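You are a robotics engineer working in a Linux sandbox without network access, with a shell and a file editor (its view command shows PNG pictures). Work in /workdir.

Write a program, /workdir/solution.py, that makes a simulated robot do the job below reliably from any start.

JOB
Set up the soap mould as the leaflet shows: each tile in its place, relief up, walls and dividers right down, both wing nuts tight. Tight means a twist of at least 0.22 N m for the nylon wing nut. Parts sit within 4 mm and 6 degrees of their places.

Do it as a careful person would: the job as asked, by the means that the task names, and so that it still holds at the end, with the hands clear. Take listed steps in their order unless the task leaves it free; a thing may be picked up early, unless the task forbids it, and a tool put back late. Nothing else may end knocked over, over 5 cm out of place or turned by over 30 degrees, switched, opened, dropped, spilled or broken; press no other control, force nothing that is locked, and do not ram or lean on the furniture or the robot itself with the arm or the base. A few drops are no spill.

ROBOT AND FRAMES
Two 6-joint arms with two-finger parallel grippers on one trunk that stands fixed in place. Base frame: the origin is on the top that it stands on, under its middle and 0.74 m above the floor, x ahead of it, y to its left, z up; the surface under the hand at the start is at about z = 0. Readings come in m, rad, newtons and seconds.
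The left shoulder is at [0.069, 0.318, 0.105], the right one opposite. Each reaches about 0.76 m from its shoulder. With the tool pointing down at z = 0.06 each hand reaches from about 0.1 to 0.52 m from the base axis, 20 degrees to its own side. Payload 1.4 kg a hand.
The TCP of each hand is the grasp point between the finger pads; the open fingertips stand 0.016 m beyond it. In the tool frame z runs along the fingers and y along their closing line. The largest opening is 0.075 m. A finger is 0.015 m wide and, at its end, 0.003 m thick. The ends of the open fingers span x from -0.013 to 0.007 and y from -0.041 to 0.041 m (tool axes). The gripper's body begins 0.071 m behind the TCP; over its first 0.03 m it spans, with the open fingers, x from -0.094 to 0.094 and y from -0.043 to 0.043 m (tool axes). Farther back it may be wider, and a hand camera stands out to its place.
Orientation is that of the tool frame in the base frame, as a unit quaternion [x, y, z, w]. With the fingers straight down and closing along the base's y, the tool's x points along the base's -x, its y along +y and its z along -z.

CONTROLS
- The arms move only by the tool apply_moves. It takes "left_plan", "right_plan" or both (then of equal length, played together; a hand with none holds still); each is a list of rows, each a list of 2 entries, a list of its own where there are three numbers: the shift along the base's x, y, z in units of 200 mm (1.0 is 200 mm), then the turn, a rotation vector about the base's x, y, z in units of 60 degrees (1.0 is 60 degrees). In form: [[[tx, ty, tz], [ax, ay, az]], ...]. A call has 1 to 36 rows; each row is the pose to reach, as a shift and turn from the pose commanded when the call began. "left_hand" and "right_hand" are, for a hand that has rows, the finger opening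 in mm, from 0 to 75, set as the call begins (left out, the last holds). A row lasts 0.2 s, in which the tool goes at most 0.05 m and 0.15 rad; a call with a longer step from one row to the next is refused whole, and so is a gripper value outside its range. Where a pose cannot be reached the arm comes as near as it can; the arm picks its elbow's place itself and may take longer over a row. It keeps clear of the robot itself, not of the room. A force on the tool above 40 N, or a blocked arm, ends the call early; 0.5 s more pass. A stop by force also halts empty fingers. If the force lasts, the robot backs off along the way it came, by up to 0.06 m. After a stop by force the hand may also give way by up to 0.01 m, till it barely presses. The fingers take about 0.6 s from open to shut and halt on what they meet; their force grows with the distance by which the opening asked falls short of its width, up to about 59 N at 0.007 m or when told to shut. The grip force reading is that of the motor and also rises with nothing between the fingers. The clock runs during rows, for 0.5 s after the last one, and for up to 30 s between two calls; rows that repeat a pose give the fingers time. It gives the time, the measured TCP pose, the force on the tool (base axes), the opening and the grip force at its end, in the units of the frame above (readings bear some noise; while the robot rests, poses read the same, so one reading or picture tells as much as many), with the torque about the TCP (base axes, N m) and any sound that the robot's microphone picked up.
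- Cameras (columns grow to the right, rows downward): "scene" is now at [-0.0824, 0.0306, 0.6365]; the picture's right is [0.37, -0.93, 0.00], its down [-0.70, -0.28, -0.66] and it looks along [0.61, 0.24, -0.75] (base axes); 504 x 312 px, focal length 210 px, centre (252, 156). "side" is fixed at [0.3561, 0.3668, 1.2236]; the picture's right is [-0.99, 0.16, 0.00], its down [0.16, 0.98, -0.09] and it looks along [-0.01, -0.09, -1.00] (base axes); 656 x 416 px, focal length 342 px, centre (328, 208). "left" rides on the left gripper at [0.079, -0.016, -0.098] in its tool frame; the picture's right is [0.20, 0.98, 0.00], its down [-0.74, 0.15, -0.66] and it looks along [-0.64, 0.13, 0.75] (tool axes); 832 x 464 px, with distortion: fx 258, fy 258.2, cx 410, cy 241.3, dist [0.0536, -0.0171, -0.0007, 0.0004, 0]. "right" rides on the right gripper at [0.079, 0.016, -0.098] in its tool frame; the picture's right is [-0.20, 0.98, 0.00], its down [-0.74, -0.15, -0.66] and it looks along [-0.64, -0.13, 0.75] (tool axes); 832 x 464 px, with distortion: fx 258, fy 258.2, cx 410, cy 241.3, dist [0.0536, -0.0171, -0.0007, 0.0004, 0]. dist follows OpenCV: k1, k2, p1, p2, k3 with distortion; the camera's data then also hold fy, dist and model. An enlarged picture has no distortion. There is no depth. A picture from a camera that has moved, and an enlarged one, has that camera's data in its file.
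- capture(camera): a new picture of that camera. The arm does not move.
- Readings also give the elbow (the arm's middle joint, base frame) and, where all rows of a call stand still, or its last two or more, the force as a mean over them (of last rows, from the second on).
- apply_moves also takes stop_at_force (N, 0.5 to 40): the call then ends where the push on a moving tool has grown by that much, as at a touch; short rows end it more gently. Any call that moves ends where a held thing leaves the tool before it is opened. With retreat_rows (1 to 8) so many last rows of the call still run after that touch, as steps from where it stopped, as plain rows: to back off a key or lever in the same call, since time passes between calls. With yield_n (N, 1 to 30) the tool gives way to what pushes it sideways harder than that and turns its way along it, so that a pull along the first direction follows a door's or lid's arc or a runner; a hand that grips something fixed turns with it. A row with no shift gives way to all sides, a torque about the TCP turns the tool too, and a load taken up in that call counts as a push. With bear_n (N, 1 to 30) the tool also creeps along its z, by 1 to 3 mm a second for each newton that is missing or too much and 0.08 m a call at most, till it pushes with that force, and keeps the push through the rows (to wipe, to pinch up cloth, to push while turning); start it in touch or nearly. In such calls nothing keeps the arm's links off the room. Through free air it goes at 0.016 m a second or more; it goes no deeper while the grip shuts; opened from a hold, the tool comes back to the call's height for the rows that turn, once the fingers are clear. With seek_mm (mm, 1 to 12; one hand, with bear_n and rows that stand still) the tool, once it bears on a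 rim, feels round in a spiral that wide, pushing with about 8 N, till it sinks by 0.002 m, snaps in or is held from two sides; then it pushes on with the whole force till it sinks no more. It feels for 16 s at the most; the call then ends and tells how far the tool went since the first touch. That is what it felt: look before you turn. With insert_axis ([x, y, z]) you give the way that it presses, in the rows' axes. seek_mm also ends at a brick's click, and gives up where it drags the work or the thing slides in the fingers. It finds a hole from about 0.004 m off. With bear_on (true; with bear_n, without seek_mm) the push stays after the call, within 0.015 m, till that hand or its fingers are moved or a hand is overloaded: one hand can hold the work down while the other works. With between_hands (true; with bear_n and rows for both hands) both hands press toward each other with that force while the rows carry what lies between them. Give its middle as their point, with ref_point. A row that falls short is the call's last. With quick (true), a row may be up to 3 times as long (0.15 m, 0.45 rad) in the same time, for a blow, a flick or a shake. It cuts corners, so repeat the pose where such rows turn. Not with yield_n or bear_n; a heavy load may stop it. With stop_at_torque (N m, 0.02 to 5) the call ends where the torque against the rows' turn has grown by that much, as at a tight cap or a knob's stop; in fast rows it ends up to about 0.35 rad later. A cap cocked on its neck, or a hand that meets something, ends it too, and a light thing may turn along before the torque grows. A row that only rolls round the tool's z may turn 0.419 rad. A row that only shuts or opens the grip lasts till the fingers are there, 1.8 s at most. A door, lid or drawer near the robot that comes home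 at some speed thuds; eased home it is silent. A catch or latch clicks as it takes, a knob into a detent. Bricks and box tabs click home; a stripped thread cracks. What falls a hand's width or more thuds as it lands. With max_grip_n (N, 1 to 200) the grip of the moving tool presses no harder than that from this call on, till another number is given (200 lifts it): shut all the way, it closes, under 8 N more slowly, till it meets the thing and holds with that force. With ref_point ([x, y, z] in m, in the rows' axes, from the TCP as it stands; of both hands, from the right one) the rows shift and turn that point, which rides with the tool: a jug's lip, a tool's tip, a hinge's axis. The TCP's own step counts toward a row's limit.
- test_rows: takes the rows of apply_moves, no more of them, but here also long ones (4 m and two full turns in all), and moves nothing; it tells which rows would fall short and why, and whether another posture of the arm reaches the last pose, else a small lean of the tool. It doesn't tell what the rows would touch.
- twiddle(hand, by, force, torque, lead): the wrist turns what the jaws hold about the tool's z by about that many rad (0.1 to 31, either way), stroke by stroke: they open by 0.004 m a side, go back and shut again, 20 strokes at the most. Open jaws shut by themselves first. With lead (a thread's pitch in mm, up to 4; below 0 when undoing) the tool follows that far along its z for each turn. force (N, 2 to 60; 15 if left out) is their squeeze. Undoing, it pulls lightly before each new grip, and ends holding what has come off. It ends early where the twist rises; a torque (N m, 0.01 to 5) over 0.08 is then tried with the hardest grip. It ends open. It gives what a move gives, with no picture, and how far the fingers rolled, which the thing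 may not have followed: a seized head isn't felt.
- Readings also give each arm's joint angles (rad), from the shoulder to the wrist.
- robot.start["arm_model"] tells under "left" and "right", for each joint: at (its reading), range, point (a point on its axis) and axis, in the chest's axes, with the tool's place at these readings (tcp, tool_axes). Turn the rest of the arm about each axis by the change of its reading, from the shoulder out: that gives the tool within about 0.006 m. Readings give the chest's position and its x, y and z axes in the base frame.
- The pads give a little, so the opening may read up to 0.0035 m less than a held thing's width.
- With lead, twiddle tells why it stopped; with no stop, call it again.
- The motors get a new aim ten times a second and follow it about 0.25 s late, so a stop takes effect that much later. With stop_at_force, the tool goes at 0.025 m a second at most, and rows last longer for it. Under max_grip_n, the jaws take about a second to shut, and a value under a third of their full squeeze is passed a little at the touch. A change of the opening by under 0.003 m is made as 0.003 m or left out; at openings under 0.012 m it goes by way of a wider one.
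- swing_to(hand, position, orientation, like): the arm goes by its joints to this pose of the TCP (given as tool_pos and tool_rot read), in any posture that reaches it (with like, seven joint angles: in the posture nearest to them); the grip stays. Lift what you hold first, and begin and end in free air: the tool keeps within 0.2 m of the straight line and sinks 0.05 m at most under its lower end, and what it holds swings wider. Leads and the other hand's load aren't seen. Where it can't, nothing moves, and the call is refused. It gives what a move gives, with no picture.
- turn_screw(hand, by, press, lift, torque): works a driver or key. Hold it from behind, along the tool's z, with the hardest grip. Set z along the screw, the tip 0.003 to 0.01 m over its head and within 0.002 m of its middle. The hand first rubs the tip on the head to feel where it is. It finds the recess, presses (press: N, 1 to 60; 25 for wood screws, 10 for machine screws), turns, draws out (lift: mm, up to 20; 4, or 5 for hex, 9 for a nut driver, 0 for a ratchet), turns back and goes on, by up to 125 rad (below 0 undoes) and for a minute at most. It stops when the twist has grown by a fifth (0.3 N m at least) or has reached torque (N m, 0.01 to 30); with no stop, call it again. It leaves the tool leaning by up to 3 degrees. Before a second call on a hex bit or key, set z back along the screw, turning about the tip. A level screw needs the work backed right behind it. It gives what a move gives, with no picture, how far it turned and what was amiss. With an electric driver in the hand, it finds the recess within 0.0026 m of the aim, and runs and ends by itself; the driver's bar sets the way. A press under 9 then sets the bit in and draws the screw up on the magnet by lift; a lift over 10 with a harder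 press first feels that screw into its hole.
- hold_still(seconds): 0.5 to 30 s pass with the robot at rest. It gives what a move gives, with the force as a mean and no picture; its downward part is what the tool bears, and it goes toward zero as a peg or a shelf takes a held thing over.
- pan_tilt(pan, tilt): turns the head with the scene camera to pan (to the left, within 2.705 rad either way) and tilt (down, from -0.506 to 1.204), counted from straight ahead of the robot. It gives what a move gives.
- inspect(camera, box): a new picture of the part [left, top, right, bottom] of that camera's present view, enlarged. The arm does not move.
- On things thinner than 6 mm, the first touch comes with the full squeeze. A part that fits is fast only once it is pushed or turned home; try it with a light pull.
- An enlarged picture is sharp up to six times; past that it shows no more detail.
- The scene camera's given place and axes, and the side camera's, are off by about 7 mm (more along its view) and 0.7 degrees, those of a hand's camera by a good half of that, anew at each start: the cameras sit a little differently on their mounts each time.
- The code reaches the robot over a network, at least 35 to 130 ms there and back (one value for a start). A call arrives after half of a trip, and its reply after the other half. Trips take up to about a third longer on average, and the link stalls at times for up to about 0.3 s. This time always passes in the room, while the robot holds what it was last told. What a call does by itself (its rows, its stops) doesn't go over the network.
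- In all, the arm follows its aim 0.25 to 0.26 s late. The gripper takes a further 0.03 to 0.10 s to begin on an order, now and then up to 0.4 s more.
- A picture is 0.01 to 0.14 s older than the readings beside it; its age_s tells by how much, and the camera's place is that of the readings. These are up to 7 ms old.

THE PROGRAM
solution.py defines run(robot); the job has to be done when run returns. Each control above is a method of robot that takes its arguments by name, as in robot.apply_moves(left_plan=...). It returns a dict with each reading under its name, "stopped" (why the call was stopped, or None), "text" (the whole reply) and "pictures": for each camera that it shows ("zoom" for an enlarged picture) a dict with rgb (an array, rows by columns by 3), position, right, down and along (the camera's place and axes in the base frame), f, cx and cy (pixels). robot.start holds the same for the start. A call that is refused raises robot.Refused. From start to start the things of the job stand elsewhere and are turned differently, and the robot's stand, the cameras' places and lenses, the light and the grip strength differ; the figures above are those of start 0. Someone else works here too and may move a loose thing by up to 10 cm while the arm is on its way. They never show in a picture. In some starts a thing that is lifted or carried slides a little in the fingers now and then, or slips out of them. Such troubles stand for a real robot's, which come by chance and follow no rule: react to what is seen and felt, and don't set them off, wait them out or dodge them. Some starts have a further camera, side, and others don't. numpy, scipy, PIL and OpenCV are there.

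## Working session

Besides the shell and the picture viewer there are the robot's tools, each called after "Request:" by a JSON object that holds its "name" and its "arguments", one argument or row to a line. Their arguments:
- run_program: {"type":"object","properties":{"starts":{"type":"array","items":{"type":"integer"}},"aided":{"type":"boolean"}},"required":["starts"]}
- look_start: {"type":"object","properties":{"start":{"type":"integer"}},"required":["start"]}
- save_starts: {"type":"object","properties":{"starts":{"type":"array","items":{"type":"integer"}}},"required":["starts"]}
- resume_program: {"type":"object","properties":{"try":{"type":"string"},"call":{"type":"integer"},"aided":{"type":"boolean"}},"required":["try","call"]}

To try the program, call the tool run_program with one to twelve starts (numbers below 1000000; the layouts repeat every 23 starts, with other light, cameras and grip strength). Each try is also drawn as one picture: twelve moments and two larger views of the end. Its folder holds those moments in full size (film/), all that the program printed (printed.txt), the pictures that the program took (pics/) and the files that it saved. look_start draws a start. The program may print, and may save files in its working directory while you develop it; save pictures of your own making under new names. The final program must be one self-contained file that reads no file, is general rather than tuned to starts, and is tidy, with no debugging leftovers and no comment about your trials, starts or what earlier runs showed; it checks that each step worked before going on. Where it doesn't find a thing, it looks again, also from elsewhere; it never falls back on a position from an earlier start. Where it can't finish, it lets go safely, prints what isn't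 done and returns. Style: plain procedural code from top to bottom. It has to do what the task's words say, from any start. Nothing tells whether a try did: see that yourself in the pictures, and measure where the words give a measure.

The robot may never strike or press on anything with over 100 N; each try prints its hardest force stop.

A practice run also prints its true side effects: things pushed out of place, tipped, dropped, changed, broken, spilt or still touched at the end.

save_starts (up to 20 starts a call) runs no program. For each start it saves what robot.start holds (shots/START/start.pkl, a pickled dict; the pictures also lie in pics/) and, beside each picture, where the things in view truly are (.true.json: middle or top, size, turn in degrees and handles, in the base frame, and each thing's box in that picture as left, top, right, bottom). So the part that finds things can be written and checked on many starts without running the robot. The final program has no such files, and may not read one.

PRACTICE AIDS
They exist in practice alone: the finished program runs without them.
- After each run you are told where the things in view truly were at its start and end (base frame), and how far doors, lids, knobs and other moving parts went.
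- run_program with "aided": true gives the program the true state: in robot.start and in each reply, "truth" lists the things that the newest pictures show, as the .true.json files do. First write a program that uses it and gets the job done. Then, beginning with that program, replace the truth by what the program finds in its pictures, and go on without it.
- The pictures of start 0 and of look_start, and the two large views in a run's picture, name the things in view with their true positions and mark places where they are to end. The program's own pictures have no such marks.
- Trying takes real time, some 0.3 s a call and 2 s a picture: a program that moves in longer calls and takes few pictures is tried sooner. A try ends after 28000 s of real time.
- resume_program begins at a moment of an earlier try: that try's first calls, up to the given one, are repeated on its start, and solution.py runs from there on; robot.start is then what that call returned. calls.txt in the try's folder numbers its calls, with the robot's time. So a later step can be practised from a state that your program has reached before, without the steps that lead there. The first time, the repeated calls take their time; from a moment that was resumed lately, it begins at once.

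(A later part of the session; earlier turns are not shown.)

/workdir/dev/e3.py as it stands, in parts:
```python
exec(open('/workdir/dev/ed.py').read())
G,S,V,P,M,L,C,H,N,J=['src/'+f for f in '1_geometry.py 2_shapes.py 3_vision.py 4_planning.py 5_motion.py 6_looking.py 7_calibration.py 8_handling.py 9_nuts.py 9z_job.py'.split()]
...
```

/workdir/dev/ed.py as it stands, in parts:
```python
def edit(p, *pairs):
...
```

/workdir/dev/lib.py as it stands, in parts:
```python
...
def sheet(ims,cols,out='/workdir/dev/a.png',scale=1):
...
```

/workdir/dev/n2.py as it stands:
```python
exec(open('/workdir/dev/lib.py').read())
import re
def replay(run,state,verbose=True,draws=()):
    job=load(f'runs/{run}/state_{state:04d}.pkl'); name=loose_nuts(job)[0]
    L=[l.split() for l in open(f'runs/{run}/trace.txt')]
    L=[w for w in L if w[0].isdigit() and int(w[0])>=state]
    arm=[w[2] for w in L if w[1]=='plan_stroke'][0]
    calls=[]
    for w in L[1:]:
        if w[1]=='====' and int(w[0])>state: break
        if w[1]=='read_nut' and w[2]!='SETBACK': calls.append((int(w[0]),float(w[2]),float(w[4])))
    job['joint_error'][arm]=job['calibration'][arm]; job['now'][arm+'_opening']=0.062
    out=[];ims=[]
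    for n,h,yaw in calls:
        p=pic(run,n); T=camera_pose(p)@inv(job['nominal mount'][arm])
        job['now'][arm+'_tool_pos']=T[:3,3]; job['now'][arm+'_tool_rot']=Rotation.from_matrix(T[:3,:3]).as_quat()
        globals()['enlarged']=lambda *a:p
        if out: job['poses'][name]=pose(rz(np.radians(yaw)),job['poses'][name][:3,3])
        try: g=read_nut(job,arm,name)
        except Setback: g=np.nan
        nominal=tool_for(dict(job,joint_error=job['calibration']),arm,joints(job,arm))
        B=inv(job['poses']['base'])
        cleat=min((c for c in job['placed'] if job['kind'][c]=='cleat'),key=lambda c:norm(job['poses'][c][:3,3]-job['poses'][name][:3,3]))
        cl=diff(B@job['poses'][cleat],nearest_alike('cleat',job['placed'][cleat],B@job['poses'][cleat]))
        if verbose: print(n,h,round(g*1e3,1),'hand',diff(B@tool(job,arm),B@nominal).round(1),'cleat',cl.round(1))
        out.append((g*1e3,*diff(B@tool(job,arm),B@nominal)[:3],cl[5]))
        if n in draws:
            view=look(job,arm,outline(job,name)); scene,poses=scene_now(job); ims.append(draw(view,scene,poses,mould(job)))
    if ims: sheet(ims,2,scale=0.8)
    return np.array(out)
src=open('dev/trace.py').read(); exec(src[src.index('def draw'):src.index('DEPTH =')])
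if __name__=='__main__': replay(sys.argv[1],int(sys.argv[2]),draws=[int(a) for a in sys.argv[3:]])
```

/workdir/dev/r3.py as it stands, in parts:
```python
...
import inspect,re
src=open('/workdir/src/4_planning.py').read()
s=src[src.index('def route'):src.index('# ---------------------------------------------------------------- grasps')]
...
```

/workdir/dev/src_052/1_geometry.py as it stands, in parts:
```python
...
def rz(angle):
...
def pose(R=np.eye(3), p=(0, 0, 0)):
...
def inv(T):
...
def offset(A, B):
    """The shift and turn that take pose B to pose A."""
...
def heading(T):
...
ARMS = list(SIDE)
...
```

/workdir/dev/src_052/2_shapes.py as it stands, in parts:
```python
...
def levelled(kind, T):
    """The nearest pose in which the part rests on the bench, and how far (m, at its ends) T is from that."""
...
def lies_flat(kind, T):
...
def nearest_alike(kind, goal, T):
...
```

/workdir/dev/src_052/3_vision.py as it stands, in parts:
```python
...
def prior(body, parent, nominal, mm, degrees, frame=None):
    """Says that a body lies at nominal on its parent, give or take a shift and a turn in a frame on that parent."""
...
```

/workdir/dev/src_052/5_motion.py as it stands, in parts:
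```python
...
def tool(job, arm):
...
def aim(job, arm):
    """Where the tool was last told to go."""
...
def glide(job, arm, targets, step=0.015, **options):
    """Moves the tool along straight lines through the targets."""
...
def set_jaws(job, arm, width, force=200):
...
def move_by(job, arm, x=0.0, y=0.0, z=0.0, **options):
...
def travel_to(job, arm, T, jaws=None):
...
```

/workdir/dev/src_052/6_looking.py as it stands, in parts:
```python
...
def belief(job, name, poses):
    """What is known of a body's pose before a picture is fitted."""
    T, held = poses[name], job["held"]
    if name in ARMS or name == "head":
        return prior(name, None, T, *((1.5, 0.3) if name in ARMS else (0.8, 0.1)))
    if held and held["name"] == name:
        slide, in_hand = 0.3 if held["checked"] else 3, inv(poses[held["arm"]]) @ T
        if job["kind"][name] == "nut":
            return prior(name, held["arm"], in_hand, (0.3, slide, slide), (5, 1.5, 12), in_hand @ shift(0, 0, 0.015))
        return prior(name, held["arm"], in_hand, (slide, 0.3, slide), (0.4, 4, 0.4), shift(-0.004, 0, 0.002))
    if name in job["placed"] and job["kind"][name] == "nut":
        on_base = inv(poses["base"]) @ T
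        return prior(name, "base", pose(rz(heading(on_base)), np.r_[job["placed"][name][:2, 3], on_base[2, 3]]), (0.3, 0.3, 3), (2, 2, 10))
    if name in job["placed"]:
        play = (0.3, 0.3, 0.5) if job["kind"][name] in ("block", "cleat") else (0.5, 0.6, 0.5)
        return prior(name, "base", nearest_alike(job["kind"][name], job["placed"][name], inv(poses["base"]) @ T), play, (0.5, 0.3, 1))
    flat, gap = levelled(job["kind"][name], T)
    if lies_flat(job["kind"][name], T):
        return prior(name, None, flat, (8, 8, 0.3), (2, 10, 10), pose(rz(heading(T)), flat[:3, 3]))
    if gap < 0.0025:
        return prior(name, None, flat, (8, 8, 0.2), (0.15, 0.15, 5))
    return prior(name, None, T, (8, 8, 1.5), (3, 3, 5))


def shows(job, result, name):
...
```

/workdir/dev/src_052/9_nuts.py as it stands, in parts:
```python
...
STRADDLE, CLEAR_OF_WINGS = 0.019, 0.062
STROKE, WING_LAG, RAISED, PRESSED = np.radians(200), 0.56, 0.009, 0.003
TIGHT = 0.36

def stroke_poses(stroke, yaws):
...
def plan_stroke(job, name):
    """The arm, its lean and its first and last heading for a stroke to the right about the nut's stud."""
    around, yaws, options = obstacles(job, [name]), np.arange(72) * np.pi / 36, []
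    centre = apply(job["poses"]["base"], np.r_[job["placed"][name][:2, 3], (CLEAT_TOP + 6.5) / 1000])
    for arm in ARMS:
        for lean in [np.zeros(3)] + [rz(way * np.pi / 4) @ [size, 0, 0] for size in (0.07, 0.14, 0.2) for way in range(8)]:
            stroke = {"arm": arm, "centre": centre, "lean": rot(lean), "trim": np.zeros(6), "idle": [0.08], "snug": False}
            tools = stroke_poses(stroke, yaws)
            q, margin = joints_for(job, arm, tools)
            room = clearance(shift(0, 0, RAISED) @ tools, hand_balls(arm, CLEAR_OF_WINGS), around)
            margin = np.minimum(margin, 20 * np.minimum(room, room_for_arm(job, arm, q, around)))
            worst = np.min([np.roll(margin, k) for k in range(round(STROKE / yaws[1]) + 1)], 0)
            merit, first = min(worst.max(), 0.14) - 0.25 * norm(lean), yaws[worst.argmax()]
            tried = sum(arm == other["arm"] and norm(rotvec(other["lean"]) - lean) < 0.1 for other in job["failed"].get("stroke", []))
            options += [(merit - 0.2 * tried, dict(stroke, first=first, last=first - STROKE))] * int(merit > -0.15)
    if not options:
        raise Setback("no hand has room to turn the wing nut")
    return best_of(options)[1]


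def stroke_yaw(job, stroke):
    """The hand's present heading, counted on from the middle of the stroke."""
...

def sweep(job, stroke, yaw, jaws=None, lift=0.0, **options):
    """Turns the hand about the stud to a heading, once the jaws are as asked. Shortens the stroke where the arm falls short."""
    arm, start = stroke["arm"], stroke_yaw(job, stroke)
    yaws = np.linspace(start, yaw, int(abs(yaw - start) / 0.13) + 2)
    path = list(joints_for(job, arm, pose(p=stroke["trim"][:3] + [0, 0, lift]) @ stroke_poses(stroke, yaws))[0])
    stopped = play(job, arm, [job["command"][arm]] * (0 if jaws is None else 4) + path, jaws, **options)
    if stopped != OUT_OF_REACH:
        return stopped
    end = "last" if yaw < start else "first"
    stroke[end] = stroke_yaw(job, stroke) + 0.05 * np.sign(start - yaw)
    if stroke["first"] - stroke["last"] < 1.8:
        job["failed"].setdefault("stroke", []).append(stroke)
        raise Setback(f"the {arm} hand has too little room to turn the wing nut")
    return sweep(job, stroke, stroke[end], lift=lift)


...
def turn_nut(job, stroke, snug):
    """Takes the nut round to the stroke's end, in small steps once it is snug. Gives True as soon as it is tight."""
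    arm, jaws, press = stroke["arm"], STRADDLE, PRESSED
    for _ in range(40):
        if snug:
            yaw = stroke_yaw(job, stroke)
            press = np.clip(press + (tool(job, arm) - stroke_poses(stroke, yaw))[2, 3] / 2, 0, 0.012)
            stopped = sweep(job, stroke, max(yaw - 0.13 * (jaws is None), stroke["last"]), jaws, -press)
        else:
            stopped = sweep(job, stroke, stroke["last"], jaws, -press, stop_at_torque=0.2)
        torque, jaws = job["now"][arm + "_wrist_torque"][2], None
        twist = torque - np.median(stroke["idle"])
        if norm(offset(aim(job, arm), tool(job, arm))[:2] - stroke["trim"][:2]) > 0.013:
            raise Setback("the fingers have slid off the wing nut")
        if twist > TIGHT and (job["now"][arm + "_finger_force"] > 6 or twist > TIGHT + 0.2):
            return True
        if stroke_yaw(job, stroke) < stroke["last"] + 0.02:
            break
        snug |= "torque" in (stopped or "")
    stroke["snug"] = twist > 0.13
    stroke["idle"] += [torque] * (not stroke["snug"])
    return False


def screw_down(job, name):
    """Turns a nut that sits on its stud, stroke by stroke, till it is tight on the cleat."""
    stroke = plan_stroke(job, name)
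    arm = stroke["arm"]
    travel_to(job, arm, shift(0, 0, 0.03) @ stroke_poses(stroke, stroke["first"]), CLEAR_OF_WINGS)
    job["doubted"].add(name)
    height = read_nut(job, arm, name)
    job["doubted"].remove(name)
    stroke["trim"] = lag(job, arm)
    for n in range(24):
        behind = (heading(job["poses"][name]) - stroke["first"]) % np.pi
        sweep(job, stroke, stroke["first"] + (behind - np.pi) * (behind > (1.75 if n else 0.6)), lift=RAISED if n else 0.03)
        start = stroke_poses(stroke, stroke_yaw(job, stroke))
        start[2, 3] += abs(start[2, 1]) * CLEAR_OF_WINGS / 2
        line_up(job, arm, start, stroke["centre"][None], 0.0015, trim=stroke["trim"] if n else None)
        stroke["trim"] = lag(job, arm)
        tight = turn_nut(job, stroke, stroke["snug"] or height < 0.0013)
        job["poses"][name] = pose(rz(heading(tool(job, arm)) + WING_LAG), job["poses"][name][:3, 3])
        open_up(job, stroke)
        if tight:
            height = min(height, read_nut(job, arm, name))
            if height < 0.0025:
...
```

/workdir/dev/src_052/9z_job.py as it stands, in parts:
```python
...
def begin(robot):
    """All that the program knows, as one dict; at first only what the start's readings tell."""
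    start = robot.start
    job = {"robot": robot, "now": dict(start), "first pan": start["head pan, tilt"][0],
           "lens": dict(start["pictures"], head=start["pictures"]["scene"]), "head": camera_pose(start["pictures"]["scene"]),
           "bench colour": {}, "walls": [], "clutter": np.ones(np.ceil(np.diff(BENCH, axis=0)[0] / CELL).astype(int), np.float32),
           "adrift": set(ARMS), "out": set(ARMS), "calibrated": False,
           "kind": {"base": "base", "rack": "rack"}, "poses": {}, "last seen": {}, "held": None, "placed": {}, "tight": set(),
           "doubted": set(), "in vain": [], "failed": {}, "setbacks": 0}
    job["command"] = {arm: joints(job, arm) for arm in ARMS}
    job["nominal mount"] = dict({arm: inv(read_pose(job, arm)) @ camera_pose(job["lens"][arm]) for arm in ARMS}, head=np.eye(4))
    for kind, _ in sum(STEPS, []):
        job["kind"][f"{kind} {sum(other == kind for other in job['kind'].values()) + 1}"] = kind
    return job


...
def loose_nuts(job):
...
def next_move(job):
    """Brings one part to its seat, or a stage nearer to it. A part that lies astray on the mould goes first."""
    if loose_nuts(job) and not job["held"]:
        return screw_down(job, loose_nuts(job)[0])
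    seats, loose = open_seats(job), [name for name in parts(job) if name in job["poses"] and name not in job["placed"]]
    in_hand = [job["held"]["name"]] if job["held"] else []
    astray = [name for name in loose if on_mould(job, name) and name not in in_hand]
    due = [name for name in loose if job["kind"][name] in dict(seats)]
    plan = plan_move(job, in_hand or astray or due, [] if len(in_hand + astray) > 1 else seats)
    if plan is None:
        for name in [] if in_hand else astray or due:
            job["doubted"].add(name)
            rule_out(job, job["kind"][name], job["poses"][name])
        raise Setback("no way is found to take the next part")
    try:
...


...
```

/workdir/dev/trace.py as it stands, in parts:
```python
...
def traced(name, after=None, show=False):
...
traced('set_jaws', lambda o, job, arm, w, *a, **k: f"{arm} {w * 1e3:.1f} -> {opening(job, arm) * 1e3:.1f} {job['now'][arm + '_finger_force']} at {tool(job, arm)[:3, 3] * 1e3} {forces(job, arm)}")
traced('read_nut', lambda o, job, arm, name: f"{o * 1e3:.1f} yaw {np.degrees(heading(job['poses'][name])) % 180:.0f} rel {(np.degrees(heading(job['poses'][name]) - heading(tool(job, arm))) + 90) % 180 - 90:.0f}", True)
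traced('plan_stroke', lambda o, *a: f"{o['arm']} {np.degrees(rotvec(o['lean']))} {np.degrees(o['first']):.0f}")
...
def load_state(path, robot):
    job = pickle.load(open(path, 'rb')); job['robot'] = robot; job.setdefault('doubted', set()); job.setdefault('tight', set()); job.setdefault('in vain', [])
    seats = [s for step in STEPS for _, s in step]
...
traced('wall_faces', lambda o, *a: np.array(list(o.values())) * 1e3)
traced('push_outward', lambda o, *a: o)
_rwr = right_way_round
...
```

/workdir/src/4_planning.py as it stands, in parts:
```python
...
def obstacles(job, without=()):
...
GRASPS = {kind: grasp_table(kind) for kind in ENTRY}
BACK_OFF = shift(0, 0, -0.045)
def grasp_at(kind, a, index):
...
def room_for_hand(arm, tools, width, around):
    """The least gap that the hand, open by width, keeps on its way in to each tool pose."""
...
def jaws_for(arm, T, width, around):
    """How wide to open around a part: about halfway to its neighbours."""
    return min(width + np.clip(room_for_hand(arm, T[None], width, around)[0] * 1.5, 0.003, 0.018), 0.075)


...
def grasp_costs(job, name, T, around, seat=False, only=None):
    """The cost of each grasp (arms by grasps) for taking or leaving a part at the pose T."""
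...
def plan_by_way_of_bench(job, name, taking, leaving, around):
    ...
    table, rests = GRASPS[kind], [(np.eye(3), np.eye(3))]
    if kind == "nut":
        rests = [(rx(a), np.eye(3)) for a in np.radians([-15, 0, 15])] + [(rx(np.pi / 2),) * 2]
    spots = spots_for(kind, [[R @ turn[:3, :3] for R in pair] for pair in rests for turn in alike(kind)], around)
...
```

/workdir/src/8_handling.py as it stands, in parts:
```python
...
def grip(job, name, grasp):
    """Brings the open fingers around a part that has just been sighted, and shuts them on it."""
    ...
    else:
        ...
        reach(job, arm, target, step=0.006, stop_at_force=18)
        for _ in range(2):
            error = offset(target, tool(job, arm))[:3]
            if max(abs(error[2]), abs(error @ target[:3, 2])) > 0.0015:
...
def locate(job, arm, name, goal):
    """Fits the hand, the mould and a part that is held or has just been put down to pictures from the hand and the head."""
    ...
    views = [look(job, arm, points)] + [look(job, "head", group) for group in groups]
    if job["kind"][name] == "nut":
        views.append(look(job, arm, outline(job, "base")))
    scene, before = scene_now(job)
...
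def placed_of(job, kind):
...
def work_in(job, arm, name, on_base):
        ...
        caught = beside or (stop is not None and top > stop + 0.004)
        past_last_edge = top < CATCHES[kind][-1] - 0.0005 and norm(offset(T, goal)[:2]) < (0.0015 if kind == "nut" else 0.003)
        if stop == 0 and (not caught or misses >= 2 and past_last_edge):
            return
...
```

```bash
cd /workdir; cp -r src dev/src_054; python - <<'E'
exec(open('/workdir/dev/ed.py').read())
edit('src/4_planning.py',('''    return min(width + np.clip(room_for_hand(arm, T[None], width, around)[0] * 1.5, 0.003, 0.018), 0.075)
''','''    extras = np.linspace(0.003, 0.018, 11)
    room = np.array([room_for_hand(arm, T[None], width + extra, around)[0] for extra in extras])
    fitting = np.cumprod(room >= np.minimum(room[0] - 0.0003, extras / 6)).sum()
    return min(width + extras[fitting - 1], 0.075)
'''))
edit('src/8_handling.py',('''        for _ in range(2):
            error = offset(target''','''        for _ in range(4):
            error = offset(target'''),
('''(0.0015 if kind == "nut" else 0.003)
        if stop == 0''','''(0.0015 if kind in ("nut", "wall") else 0.003)
        if stop == 0'''))
edit('src/6_looking.py',('''    if name in job["placed"] and job["kind"][name] == "nut":
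        on_base = inv(poses["base"]) @ T
        return prior(name, "base", pose(rz(heading(on_base)), np.r_[job["placed"][name][:2, 3], on_base[2, 3]]), (0.3, 0.3, 3), (2, 2, 10))
    if name in job["placed"]:
        play = (0.3, 0.3, 0.5) if job["kind"][name] in ("block", "cleat") else (0.5, 0.6, 0.5)
        return prior(name, "base", nearest_alike(job["kind"][name], job["placed"][name], inv(poses["base"]) @ T), play, (0.5, 0.3, 1))
    flat, gap = levelled(job["kind"][name], T)
    if lies_flat(job["kind"][name], T):
''','''    if name in job["placed"]:
        seat, on_base = job["placed"][name], inv(poses["base"]) @ T
        if kind == "nut":
            return prior(name, "base", pose(rz(heading(on_base)), np.r_[seat[:2, 3], on_base[2, 3]]), (0.3, 0.3, 3), (2, 2, 10))
        if kind == "cleat":
            return prior(name, "base", pose(rz(heading(on_base)), seat[:3, 3]), (0.3, 0.3, 0.5), (0.5, 0.3, 1.5))
        play = (0.3, 0.3, 0.5) if kind == "block" else (0.5, 0.6, 0.5)
        return prior(name, "base", nearest_alike(kind, seat, on_base), play, (0.5, 0.3, 1))
    flat, gap = levelled(kind, T)
    if lies_flat(kind, T):
'''),('''    T, held = poses[name], job["held"]
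''','''    T, kind, held = poses[name], job["kind"].get(name), job["held"]
'''),('''        if job["kind"][name] == "nut":
            return prior(name, held["arm"]''','''        if kind == "nut":
            return prior(name, held["arm"]'''))
edit('src/9_nuts.py',('''STROKE, WING_LAG, RAISED, PRESSED = np.radians(200), 0.56, 0.009, 0.003
''','''STROKE, WING_LAG, RAISED, ASKEW = np.radians(200), 0.56, 0.009, np.radians(3)
'''),
('''"trim": np.zeros(6), "idle": [0.08], "snug": False}''','''"trim": np.zeros(6), "press": -0.001, "idle": [0.08], "snug": False}'''),
('''    arm, jaws, press = stroke["arm"], STRADDLE, PRESSED
''','''    arm, jaws, press = stroke["arm"], STRADDLE, stroke["press"]
'''),
('''            press = np.clip(press + (tool(job, arm) - stroke_poses(stroke, yaw))[2, 3] / 2, 0, 0.012)
''','''            press = np.clip(press + too_high(job, stroke) / 2, -0.003, 0.012)
'''),
('''    stroke["snug"] = twist > 0.13
''','''    stroke["press"] = np.clip(press + 0.6 * (too_high(job, stroke) + 0.001), -0.004, 0.006)
    stroke["snug"] = twist > 0.13
'''),
('''def sweep(job''','''def too_high(job, stroke):
    return (tool(job, stroke["arm"]) - stroke_poses(stroke, stroke_yaw(job, stroke)))[2, 3]


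def sweep(job'''),
('''def screw_down(job, name):
    """Turns a nut that sits on its stud, stroke by stroke, till it is tight on the cleat."""
''','''def askew_cleat(job, name):
    """The cleat under a nut, if it has been dragged round and has not defied being set square; else None."""
    for cleat, seat in job["placed"].items():
        if job["kind"][cleat] == "cleat" and seat[0, 3] * job["placed"][name][0, 3] > 0:
            if abs(np.sin(heading(inv(job["poses"]["base"]) @ job["poses"][cleat]))) > ASKEW and job["squared"].count(cleat) < 3:
                return cleat
    return None


def square_up(job, name):
    """Swings a cleat back about its stud, by shutting the fingers on it where it should be."""
    job["squared"].append(name)
    seat, around = job["placed"][name], obstacles(job, [name])
    goal, far_out = job["poses"]["base"] @ seat, np.abs(GRASPS["cleat"]["tool"][:, 1, 3]) > 0.035
    costs = grasp_costs(job, name, goal, around, only=np.array([far_out & GRASPS["cleat"]["upright"]] * len(ARMS)))
    if np.isfinite(costs.min()):
        grasp = grasp_at("cleat", *np.unravel_index(costs.argmin(), costs.shape))
        arm, jaws = grasp["arm"], grasp["width"] + 0.024
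        travel_to(job, arm, goal @ grasp["tool"] @ BACK_OFF, jaws)
        locate(job, arm, name, goal)
        job["poses"][name] = job["poses"]["base"] @ seat
        grip(job, name, grasp)
        job["held"] = None
        set_jaws(job, arm, jaws)
        glide(job, arm, [aim(job, arm) @ BACK_OFF], step=0.008)
        locate(job, arm, name, goal)


def screw_down(job, name):
    """Turns a nut that sits on its stud, stroke by stroke, till it is tight on the cleat or has dragged the cleat askew."""
'''),
('''    for n in range(24):
        behind''','''    for n in range(24):
        if askew_cleat(job, name):
            move_by(job, arm, z=0.04)
            return
        behind'''))
edit('src/9z_job.py',('''        return screw_down(job, loose_nuts(job)[0])
''','''        cleat = askew_cleat(job, loose_nuts(job)[0])
        return square_up(job, cleat) if cleat else screw_down(job, loose_nuts(job)[0])
'''),('''"in vain": [], "failed": {}''','''"in vain": [], "squared": [], "failed": {}'''))
edit('dev/trace.py',("job.setdefault('in vain', [])","job.setdefault('in vain', []); job.setdefault('squared', [])"),
("rel {(np.degrees","cleats {[round(float(np.degrees(heading(inv(job['poses']['base']) @ T)) + 90) % 180 - 90, 1) for T in placed_of(job, 'cleat')]} rel {(np.degrees"),
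("traced('push_outward'","traced('square_up', lambda o, job, n: [round(float(np.degrees(heading(inv(job['poses']['base']) @ T)) + 90) % 180 - 90, 1) for T in placed_of(job, 'cleat')])\ntraced('push_outward'"))
edit('dev/lib.py',("job.setdefault('in vain', [])","job.setdefault('in vain', []); job.setdefault('squared', [])"))
E
grep -n "yaw = stroke_yaw" -A3 src/9_nuts.py; ls runs/054_start118/state_*| tail -8 | tr '\n' ' '; python dev/n2.py 054_start118 749 | cut -c1-140; grep -n "====" runs/054_start118/trace.txt | tail -8
```

```text
99:            yaw = stroke_yaw(job, stroke)
100-            press = np.clip(press + too_high(job, stroke) / 2, -0.003, 0.012)
101-            stopped = sweep(job, stroke, max(yaw - 0.13 * (jaws is None), stroke["last"]), jaws, -press)
102-        else:
runs/054_start118/state_0706.pkl runs/054_start118/state_0727.pkl runs/054_start118/state_0749.pkl runs/054_start118/state_0927.pkl runs/054_start118/state_0941.pkl runs/054_start118/state_0958.pkl runs/054_start118/state_0980.pkl runs/054_start118/state_1168.pkl 751 5.2 5.1 hand [-3.4 -1.1  1.2 -0.1 -0.1  0.1] cleat [ 0.5  0.2 -0.2  0.3  0.2 -0.3]
759 6.5 5.7 hand [-2.   0.6  0.4  0.2  0.  -0.3] cleat [ 0.1 -0.1 -0.1 -0.1 -0.  -1.2]
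767 7.9 7.5 hand [-2.  -0.3  1.4  0.5  0.8  0.2] cleat [-0.8 -0.1  1.1 -0.  -0.2 -1.2]
775 7.3 7.5 hand [-1.8 -0.9  1.8  0.7  1.   0.3] cleat [-0.7 -0.   1.   0.2 -0.1 -1.1]
785 8.3 8.1 hand [-1.7 -1.4  2.   0.8  1.1  0.5] cleat [-0.8 -0.   1.4  0.2 -0.1 -0.8]
794 9.5 9.3 hand [-1.7 -2.1  3.6  1.5  1.2  0.7] cleat [-0.9 -0.2  0.9 -0.7 -0.2 -0.8]
801 5.6 5.6 hand [-2.7 -0.4  1.7  1.   0.4  0.2] cleat [ 0.3  0.   0.4  0.2  0.1 -4.7]
808 4.4 2.7 hand [-1.8  0.7  0.6  0.3  0.2 -0.7] cleat [ 0.8  0.1 -0.3  0.2  0.3 -5.6]
815 2.3 2.1 hand [-1.7  0.7  0.6  0.2  0.  -0.5] cleat [ 0.7  0.1 -0.4  0.2  0.3 -5.4]
822 1.4 1.2 hand [-1.7  0.7  0.8  0.2  0.1 -0.5] cleat [ 0.7  0.1 -0.5  0.2  0.3 -5.4]
829 0.6 0.8 hand [-2.1  1.1  0.5  0.1  0.1 -0.6] cleat [ 0.7  0.1 -0.4  0.1  0.3 -5.4]
863 0.6 0.6 hand [-1.7  0.5  0.6  0.3  0.1 -0.4] cleat [ 0.8  0.1 -0.4  0.1  0.3 -5.3]
897 0.2 0.3 hand [-2.   0.3  0.8  0.4  0.1 -0.5] cleat [ 0.8  0.1 -0.4  0.2  0.3 -5.3]
926 -0.1 -0.3 hand [-0.9 -0.8  0.1  0.3  0.1 -0.1] cleat [ 0.6 -0.2  0.4 -0.3  0.7 -5.3]
498:684 ==== next_move t=1029 real=943 placed=14 418MB
509:706 ==== next_move t=1075 real=976 placed=14 418MB
529:727 ==== next_move t=1101 real=1003 placed=15 418MB
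542:749 ==== next_move t=1133 real=1033 placed=16 418MB
612:927 ==== next_move t=1470 real=1387 placed=16 418MB
621:941 ==== take_stock t=1502 real=1412 placed=16 418MB
631:958 ==== next_move t=1531 real=1433 placed=16 418MB
644:980 ==== next_move t=1566 real=1459 placed=17 418MB
```

```bash
cd /workdir; sed -n '/^def prior/,$p' src/3_vision.py; python dev/n2.py 054_start118 749 751 759 775 801 >/dev/null
```

```text
def prior(body, parent, nominal, mm, degrees, frame=None):
    """Says that a body lies at nominal on its parent, give or take a shift and a turn in a frame on that parent."""
    sigma = np.r_[np.broadcast_to(mm, 3) / 1000, np.radians(np.broadcast_to(degrees, 3))]
    return {"body": body, "parent": parent, "nominal": nominal, "sigma": sigma, "frame": pose(p=nominal[:3, 3]) if frame is None else frame}


def lever(arm_of_lever):
    """Takes a shift and turn to the shift and turn of a point that lies so far off."""
    L = np.eye(6)
    L[:3, 3:] = np.cross(arm_of_lever, np.eye(3))
    return L


def prior_terms(priors, poses, free):
    H, g = 1e-6 * np.eye(6 * len(free)), np.zeros(6 * len(free))
    for p in priors:
        T, P = poses[p["body"]], poses[p["parent"]] if p["parent"] else np.eye(4)
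        frame = P @ p["frame"]
        A = np.kron(np.eye(2), frame[:3, :3].T) / p["sigma"][:, None] @ lever(frame[:3, 3] - (P @ p["nominal"])[:3, 3])
        J = np.zeros((6, 6 * len(free)))
        J[:, 6 * free.index(p["body"]):][:, :6] = A
        if p["parent"] in free:
            J[:, 6 * free.index(p["parent"]):][:, :6] = -A @ lever(T[:3, 3] - P[:3, 3])
        H += J.T @ J
        g += J.T @ A @ offset(T, P @ p["nominal"])
    return H, g


def fit(views, scene, poses, priors, wanted, reaches=(8, 4, 3), spacing=5.0):
    """Moves the bodies that have a prior till the wanted edges meet the pictures' edges.

    Gives the poses, each wanted body's share of edge points found and their number, and each moved body's covariance."""
    poses, free = dict(poses), [p["body"] for p in priors]
    for reach in reaches:
        seen = [(view, visible_edges(view, scene, poses, wanted, spacing)) for view in views]
        seen = [(view, edges) for view, edges in seen if len(edges["uv"])]
        for view, edges in seen:
            edges["at"], edges["quality"] = edge_candidates(view, edges, reach)
        for width in np.linspace(1.6, 0.6, 4) * reach:
            H, g = prior_terms(priors, poses, free)
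            for view, edges in seen:
                gap, weight, J = edge_residuals(view, edges, poses, free, width)
                weight = weight / max(width / 2.5, 1) ** 2
                H += J.T @ (J * weight[:, None])
                g += J.T @ (gap * weight)
            for name, d in zip(free, -np.linalg.solve(H, g).reshape(-1, 6)):
                poses[name] = nudged(poses[name], d)
    tally = {name: np.zeros(3) for name in wanted}
    for view, edges in seen:
        gap, weight, _ = edge_residuals(view, edges, poses, [], 2.5)
        worth = np.where(by_shade_alone(edges), 1, 2.5)
        for name, good, value in zip(edges["body"], (weight > 0.1) & (np.abs(gap) < 1.3), worth):
            tally[name] += good * value, value, 1
    covariance = np.linalg.inv(H)
    return {"poses": poses, "share": {name: found / (expected + 4) for name, (found, expected, _) in tally.items()},
            "count": {name: int(count) for name, (_, _, count) in tally.items()},
            "covariance": {name: covariance[6 * i:6 * i + 6, 6 * i:6 * i + 6] for i, name in enumerate(free)}}


def gradient_maps(view, blur):
    if blur not in view.setdefault("maps", {}):
        scale = max(blur / 1.5, 1)
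        colour = opponent(cv2.resize(view["rgb"], None, fx=1 / scale, fy=1 / scale, interpolation=cv2.INTER_AREA))
        g = np.stack([cv2.Sobel(colour, cv2.CV_32F, 1, 0), cv2.Sobel(colour, cv2.CV_32F, 0, 1)]) / 4
        g /= np.sqrt((g ** 2).sum((0, 3), keepdims=True) + 0.25 ** 2)
        view["maps"][blur] = [cv2.GaussianBlur(half, (0, 0), min(blur / scale, 1.2)) for half in g], scale
    return view["maps"][blur]


def search(views, scene, poses, moved, wanted, mm, degrees, frame=None):
    """A coarse search: moves some bodies together, by about so much in the given frame, to where the edges fit best."""
    rng = np.random.default_rng(0)
    frame = pose(p=poses[moved[0]][:3, 3]) if frame is None else frame
    axes, centre = frame[:3, :3], frame[:3, 3]
    spread = np.r_[np.broadcast_to(mm, 3) / 1000, np.radians(np.broadcast_to(degrees, 3))]
    seen = []
    for view in views:
        edges = visible_edges(view, scene, poses, wanted, 6.0)
        k = np.nonzero(np.isin(edges["body"], moved) != (view["body"] in moved))[0]
        k = rng.permutation(k)[:260 // len(views)]
        if len(k):
            way = edges["change"][k] / norm(edges["change"][k])[:, None]
            seen.append((view, edge_points(edges, poses)[k] - centre, edges["across"][k], way))
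    if not seen:
        return dict(poses)

    def places(d, view, points):
        R, moves = rot(d[:, 3:] @ axes.T), d[:, None, :3] @ axes.T
        camera = poses[view["body"]] @ view["mount"]
        points = (points - moves) @ R if view["body"] in moved else points @ R.transpose(0, 2, 1) + moves
        return project(view, (points + centre - camera[:3, 3]) @ camera[:3, :3])

    d = np.vstack([np.zeros(6), rng.normal(size=(1200, 6)) * spread])
    stray = max(np.median(norm(places(d[:50], view, points) - places(d[:1], view, points))) for view, points, _, _ in seen)
    for blur in [b for b in (12, 8, 5, 3) if b < stray / 2.2] + [2, 1.5]:
        score = -0.004 * ((d / (spread + 1e-9)) ** 2).sum(1) * sum(len(points) for _, points, _, _ in seen)
        for view, points, across, way in seen:
            (gx, gy), scale = gradient_maps(view, blur)
            uv = places(d, view, points)
            at = (uv + 0.5) / scale - 0.5
            answer = ((sample(gx, at) * across[:, :1] + sample(gy, at) * across[:, 1:]) * way).sum(2)
            score += (np.maximum(answer, -0.05) * ((uv > 0) & (uv < view["size"])).all(2)).sum(1)
        best = d[np.argsort(-score)[:20]]
        step = spread * min(0.45, blur / stray) * rng.uniform(0.3, 1.3, (600, 1))
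        d = np.vstack([best, np.repeat(best, 30, 0) + rng.normal(size=(600, 6)) * step])
    M = pose(p=axes @ best[0, :3]) @ turned(np.eye(4), rot(axes @ best[0, 3:]), centre)
    return {name: M @ T if name in moved else T for name, T in poses.items()}
```

View /workdir/dev/a.png

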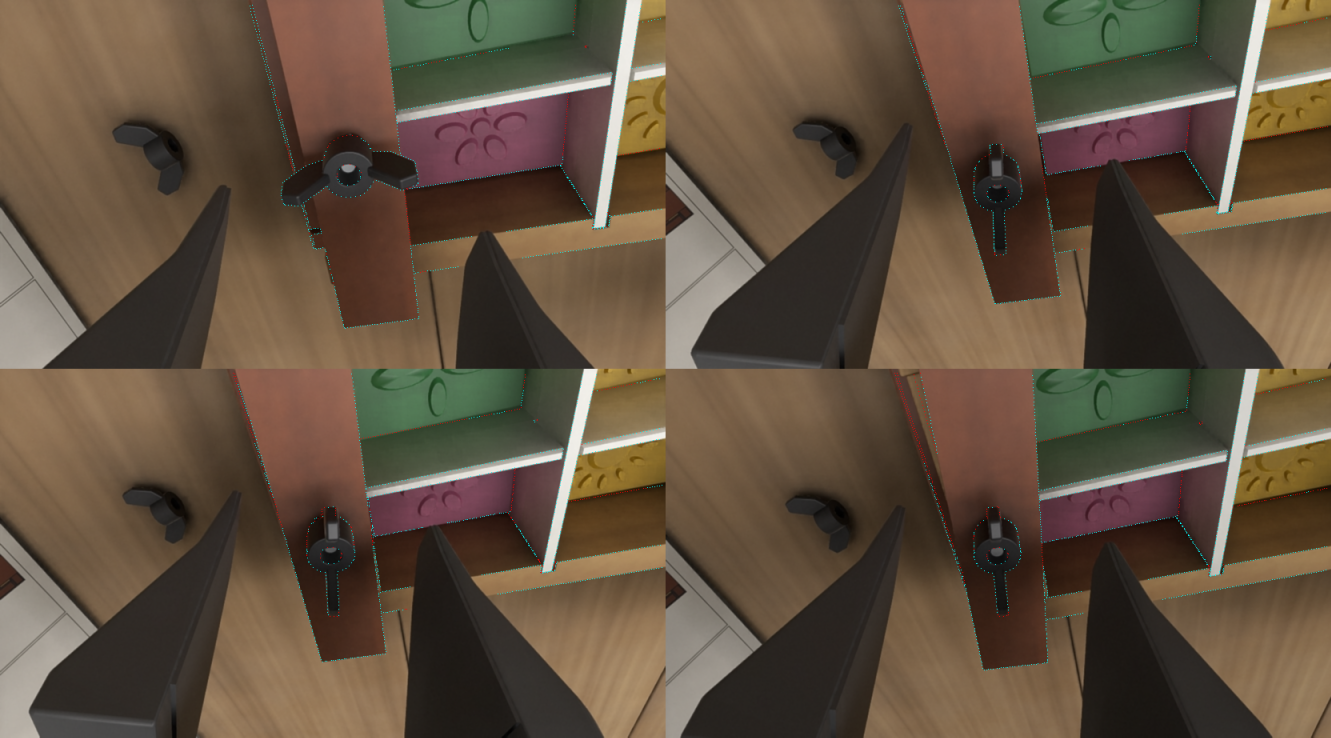

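```bash
cd /workdir; sed -i 's/(0.3, 0.3, 0.5), (0.5, 0.3, 1.5))/(0.3, 0.3, 0.5), (0.5, 0.3, 5))/' src/6_looking.py; python dev/n2.py 054_start118 749 759 767 785 794| cut -c1-140;  python dev/n2.py 054_start118 980 | cut -c1-140
```

```text
751 5.2 5.1 hand [-3.3 -1.   1.2 -0.1 -0.1  0.1] cleat [ 0.5  0.2 -0.2  0.3  0.2 -0.3]
759 6.5 6.1 hand [-2.1  0.5  0.6  0.3  0.1 -0.2] cleat [-0.  -0.1  0.2 -0.1 -0.  -1.1]
767 7.9 7.7 hand [-2.  -0.5  1.4  0.6  0.8  0.2] cleat [-0.8 -0.1  1.1 -0.  -0.2 -1.1]
775 7.3 7.7 hand [-1.8 -1.   1.9  0.7  0.9  0.3] cleat [-0.7 -0.   1.   0.2 -0.1 -1.1]
785 8.3 8.1 hand [-1.7 -1.4  2.   0.8  1.1  0.5] cleat [-0.8 -0.   1.4  0.2 -0.2 -0.8]
794 9.5 9.3 hand [-1.7 -2.1  3.7  1.5  1.2  0.8] cleat [-0.9 -0.2  0.9 -0.8 -0.2 -0.7]
801 5.6 5.5 hand [-2.5 -0.3  1.7  0.9  0.4  0.1] cleat [ 0.4  0.   0.4  0.2  0.2 -4.8]
808 4.4 2.6 hand [-1.8  0.7  0.5  0.4  0.2 -0.6] cleat [ 0.8  0.1 -0.4  0.3  0.3 -5.5]
815 2.3 2.1 hand [-1.7  0.6  0.5  0.3  0.1 -0.4] cleat [ 0.8  0.1 -0.5  0.2  0.3 -5.3]
822 1.4 1.4 hand [-1.7  0.8  0.9  0.2  0.1 -0.6] cleat [ 0.7  0.1 -0.5  0.1  0.2 -5.5]
829 0.6 0.9 hand [-2.1  1.1  0.4  0.1  0.  -0.5] cleat [ 0.7  0.1 -0.5  0.1  0.2 -5.4]
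863 0.6 0.5 hand [-1.6  0.6  0.6  0.3  0.1 -0.5] cleat [ 0.8  0.1 -0.4  0.1  0.3 -5.4]
897 0.2 0.2 hand [-2.   0.3  0.7  0.4  0.1 -0.5] cleat [ 0.8  0.1 -0.4  0.2  0.3 -5.3]
926 -0.1 -0.4 hand [-0.9 -0.7  0.   0.3  0.  -0.1] cleat [ 0.7 -0.2  0.3 -0.3  0.8 -5.3]
983 5.8 5.8 hand [-1.8 -2.3 -0.8 -0.1  0.1 -0.3] cleat [ 0.6 -0.1 -0.6 -0.2  0.1 -0.1]
990 5.9 5.8 hand [-2.8 -1.5 -1.  -0.1  0.  -0. ] cleat [ 0.5  0.  -0.8 -0.   0.  -0.2]
997 5.4 5.4 hand [-2.3 -1.4 -0.8 -0.   0.  -0.3] cleat [ 0.4  0.  -0.7 -0.1  0.  -0.5]
1005 4.7 4.7 hand [-1.9 -1.2 -1.  -0.1  0.2 -0.3] cleat [-0.7 -0.1 -0.5 -0.5 -0.  -1.4]
1012 4.2 4.2 hand [-2.  -1.  -1.  -0.1  0.3 -0.2] cleat [-0.7 -0.  -0.5 -0.5 -0.  -1.4]
1019 3.8 3.8 hand [-1.9 -1.1 -0.8 -0.1  0.2 -0.3] cleat [-0.7 -0.1 -0.5 -0.4 -0.  -1.5]
1026 3.0 3.1 hand [-2.  -0.9 -1.1 -0.1  0.2 -0.3] cleat [-0.9 -0.  -0.5 -0.5 -0.1 -1.8]
1033 2.7 2.6 hand [-2.1 -0.9 -0.7 -0.1  0.2 -0.3] cleat [-0.9 -0.1 -0.5 -0.4 -0.1 -2. ]
1040 2.3 2.2 hand [-2.1 -1.  -0.8 -0.1  0.3 -0.2] cleat [-0.9 -0.  -0.5 -0.5 -0.1 -2. ]
1047 1.8 1.7 hand [-1.9 -1.1 -1.  -0.1  0.3 -0.3] cleat [-0.9  0.  -0.5 -0.4 -0.1 -2.3]
1054 1.1 1.1 hand [-1.8 -0.9 -1.  -0.1  0.3 -0.3] cleat [-0.9  0.  -0.5 -0.4 -0.1 -2.3]
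1088 1.0 1.1 hand [-2.2 -0.5 -0.9  0.   0.2 -0.1] cleat [-0.9  0.  -0.4 -0.3 -0.1 -2.3]
1122 0.5 0.4 hand [-2.1 -0.6 -0.8  0.   0.2 -0.2] cleat [-0.9  0.  -0.4 -0.3 -0.1 -2.3]
1156 0.2 0.2 hand [-2.3 -1.  -0.7  0.1  0.1 -0.1] cleat [-0.9  0.  -0.4 -0.2 -0.1 -2.3]
1166 0.0 0.1 hand [-2.7 -0.5 -0.6  0.1  0.2  0.2] cleat [-1.1 -0.4 -0.3  0.   0.1 -2.3]
```

```bash
cd /workdir; python - <<'E'
import sys
sys.argv=['x']
src=open('/workdir/dev/n2.py').read().replace("sheet(ims,2,scale=0.8)","sheet([i[:,100:700] for i in ims],2,scale=1.2)").replace("if __name__=='__main__'","if 0")
exec(src)
replay('054_start118',749,False,(759,785,794,808))
E
```

```text
(no output)
```

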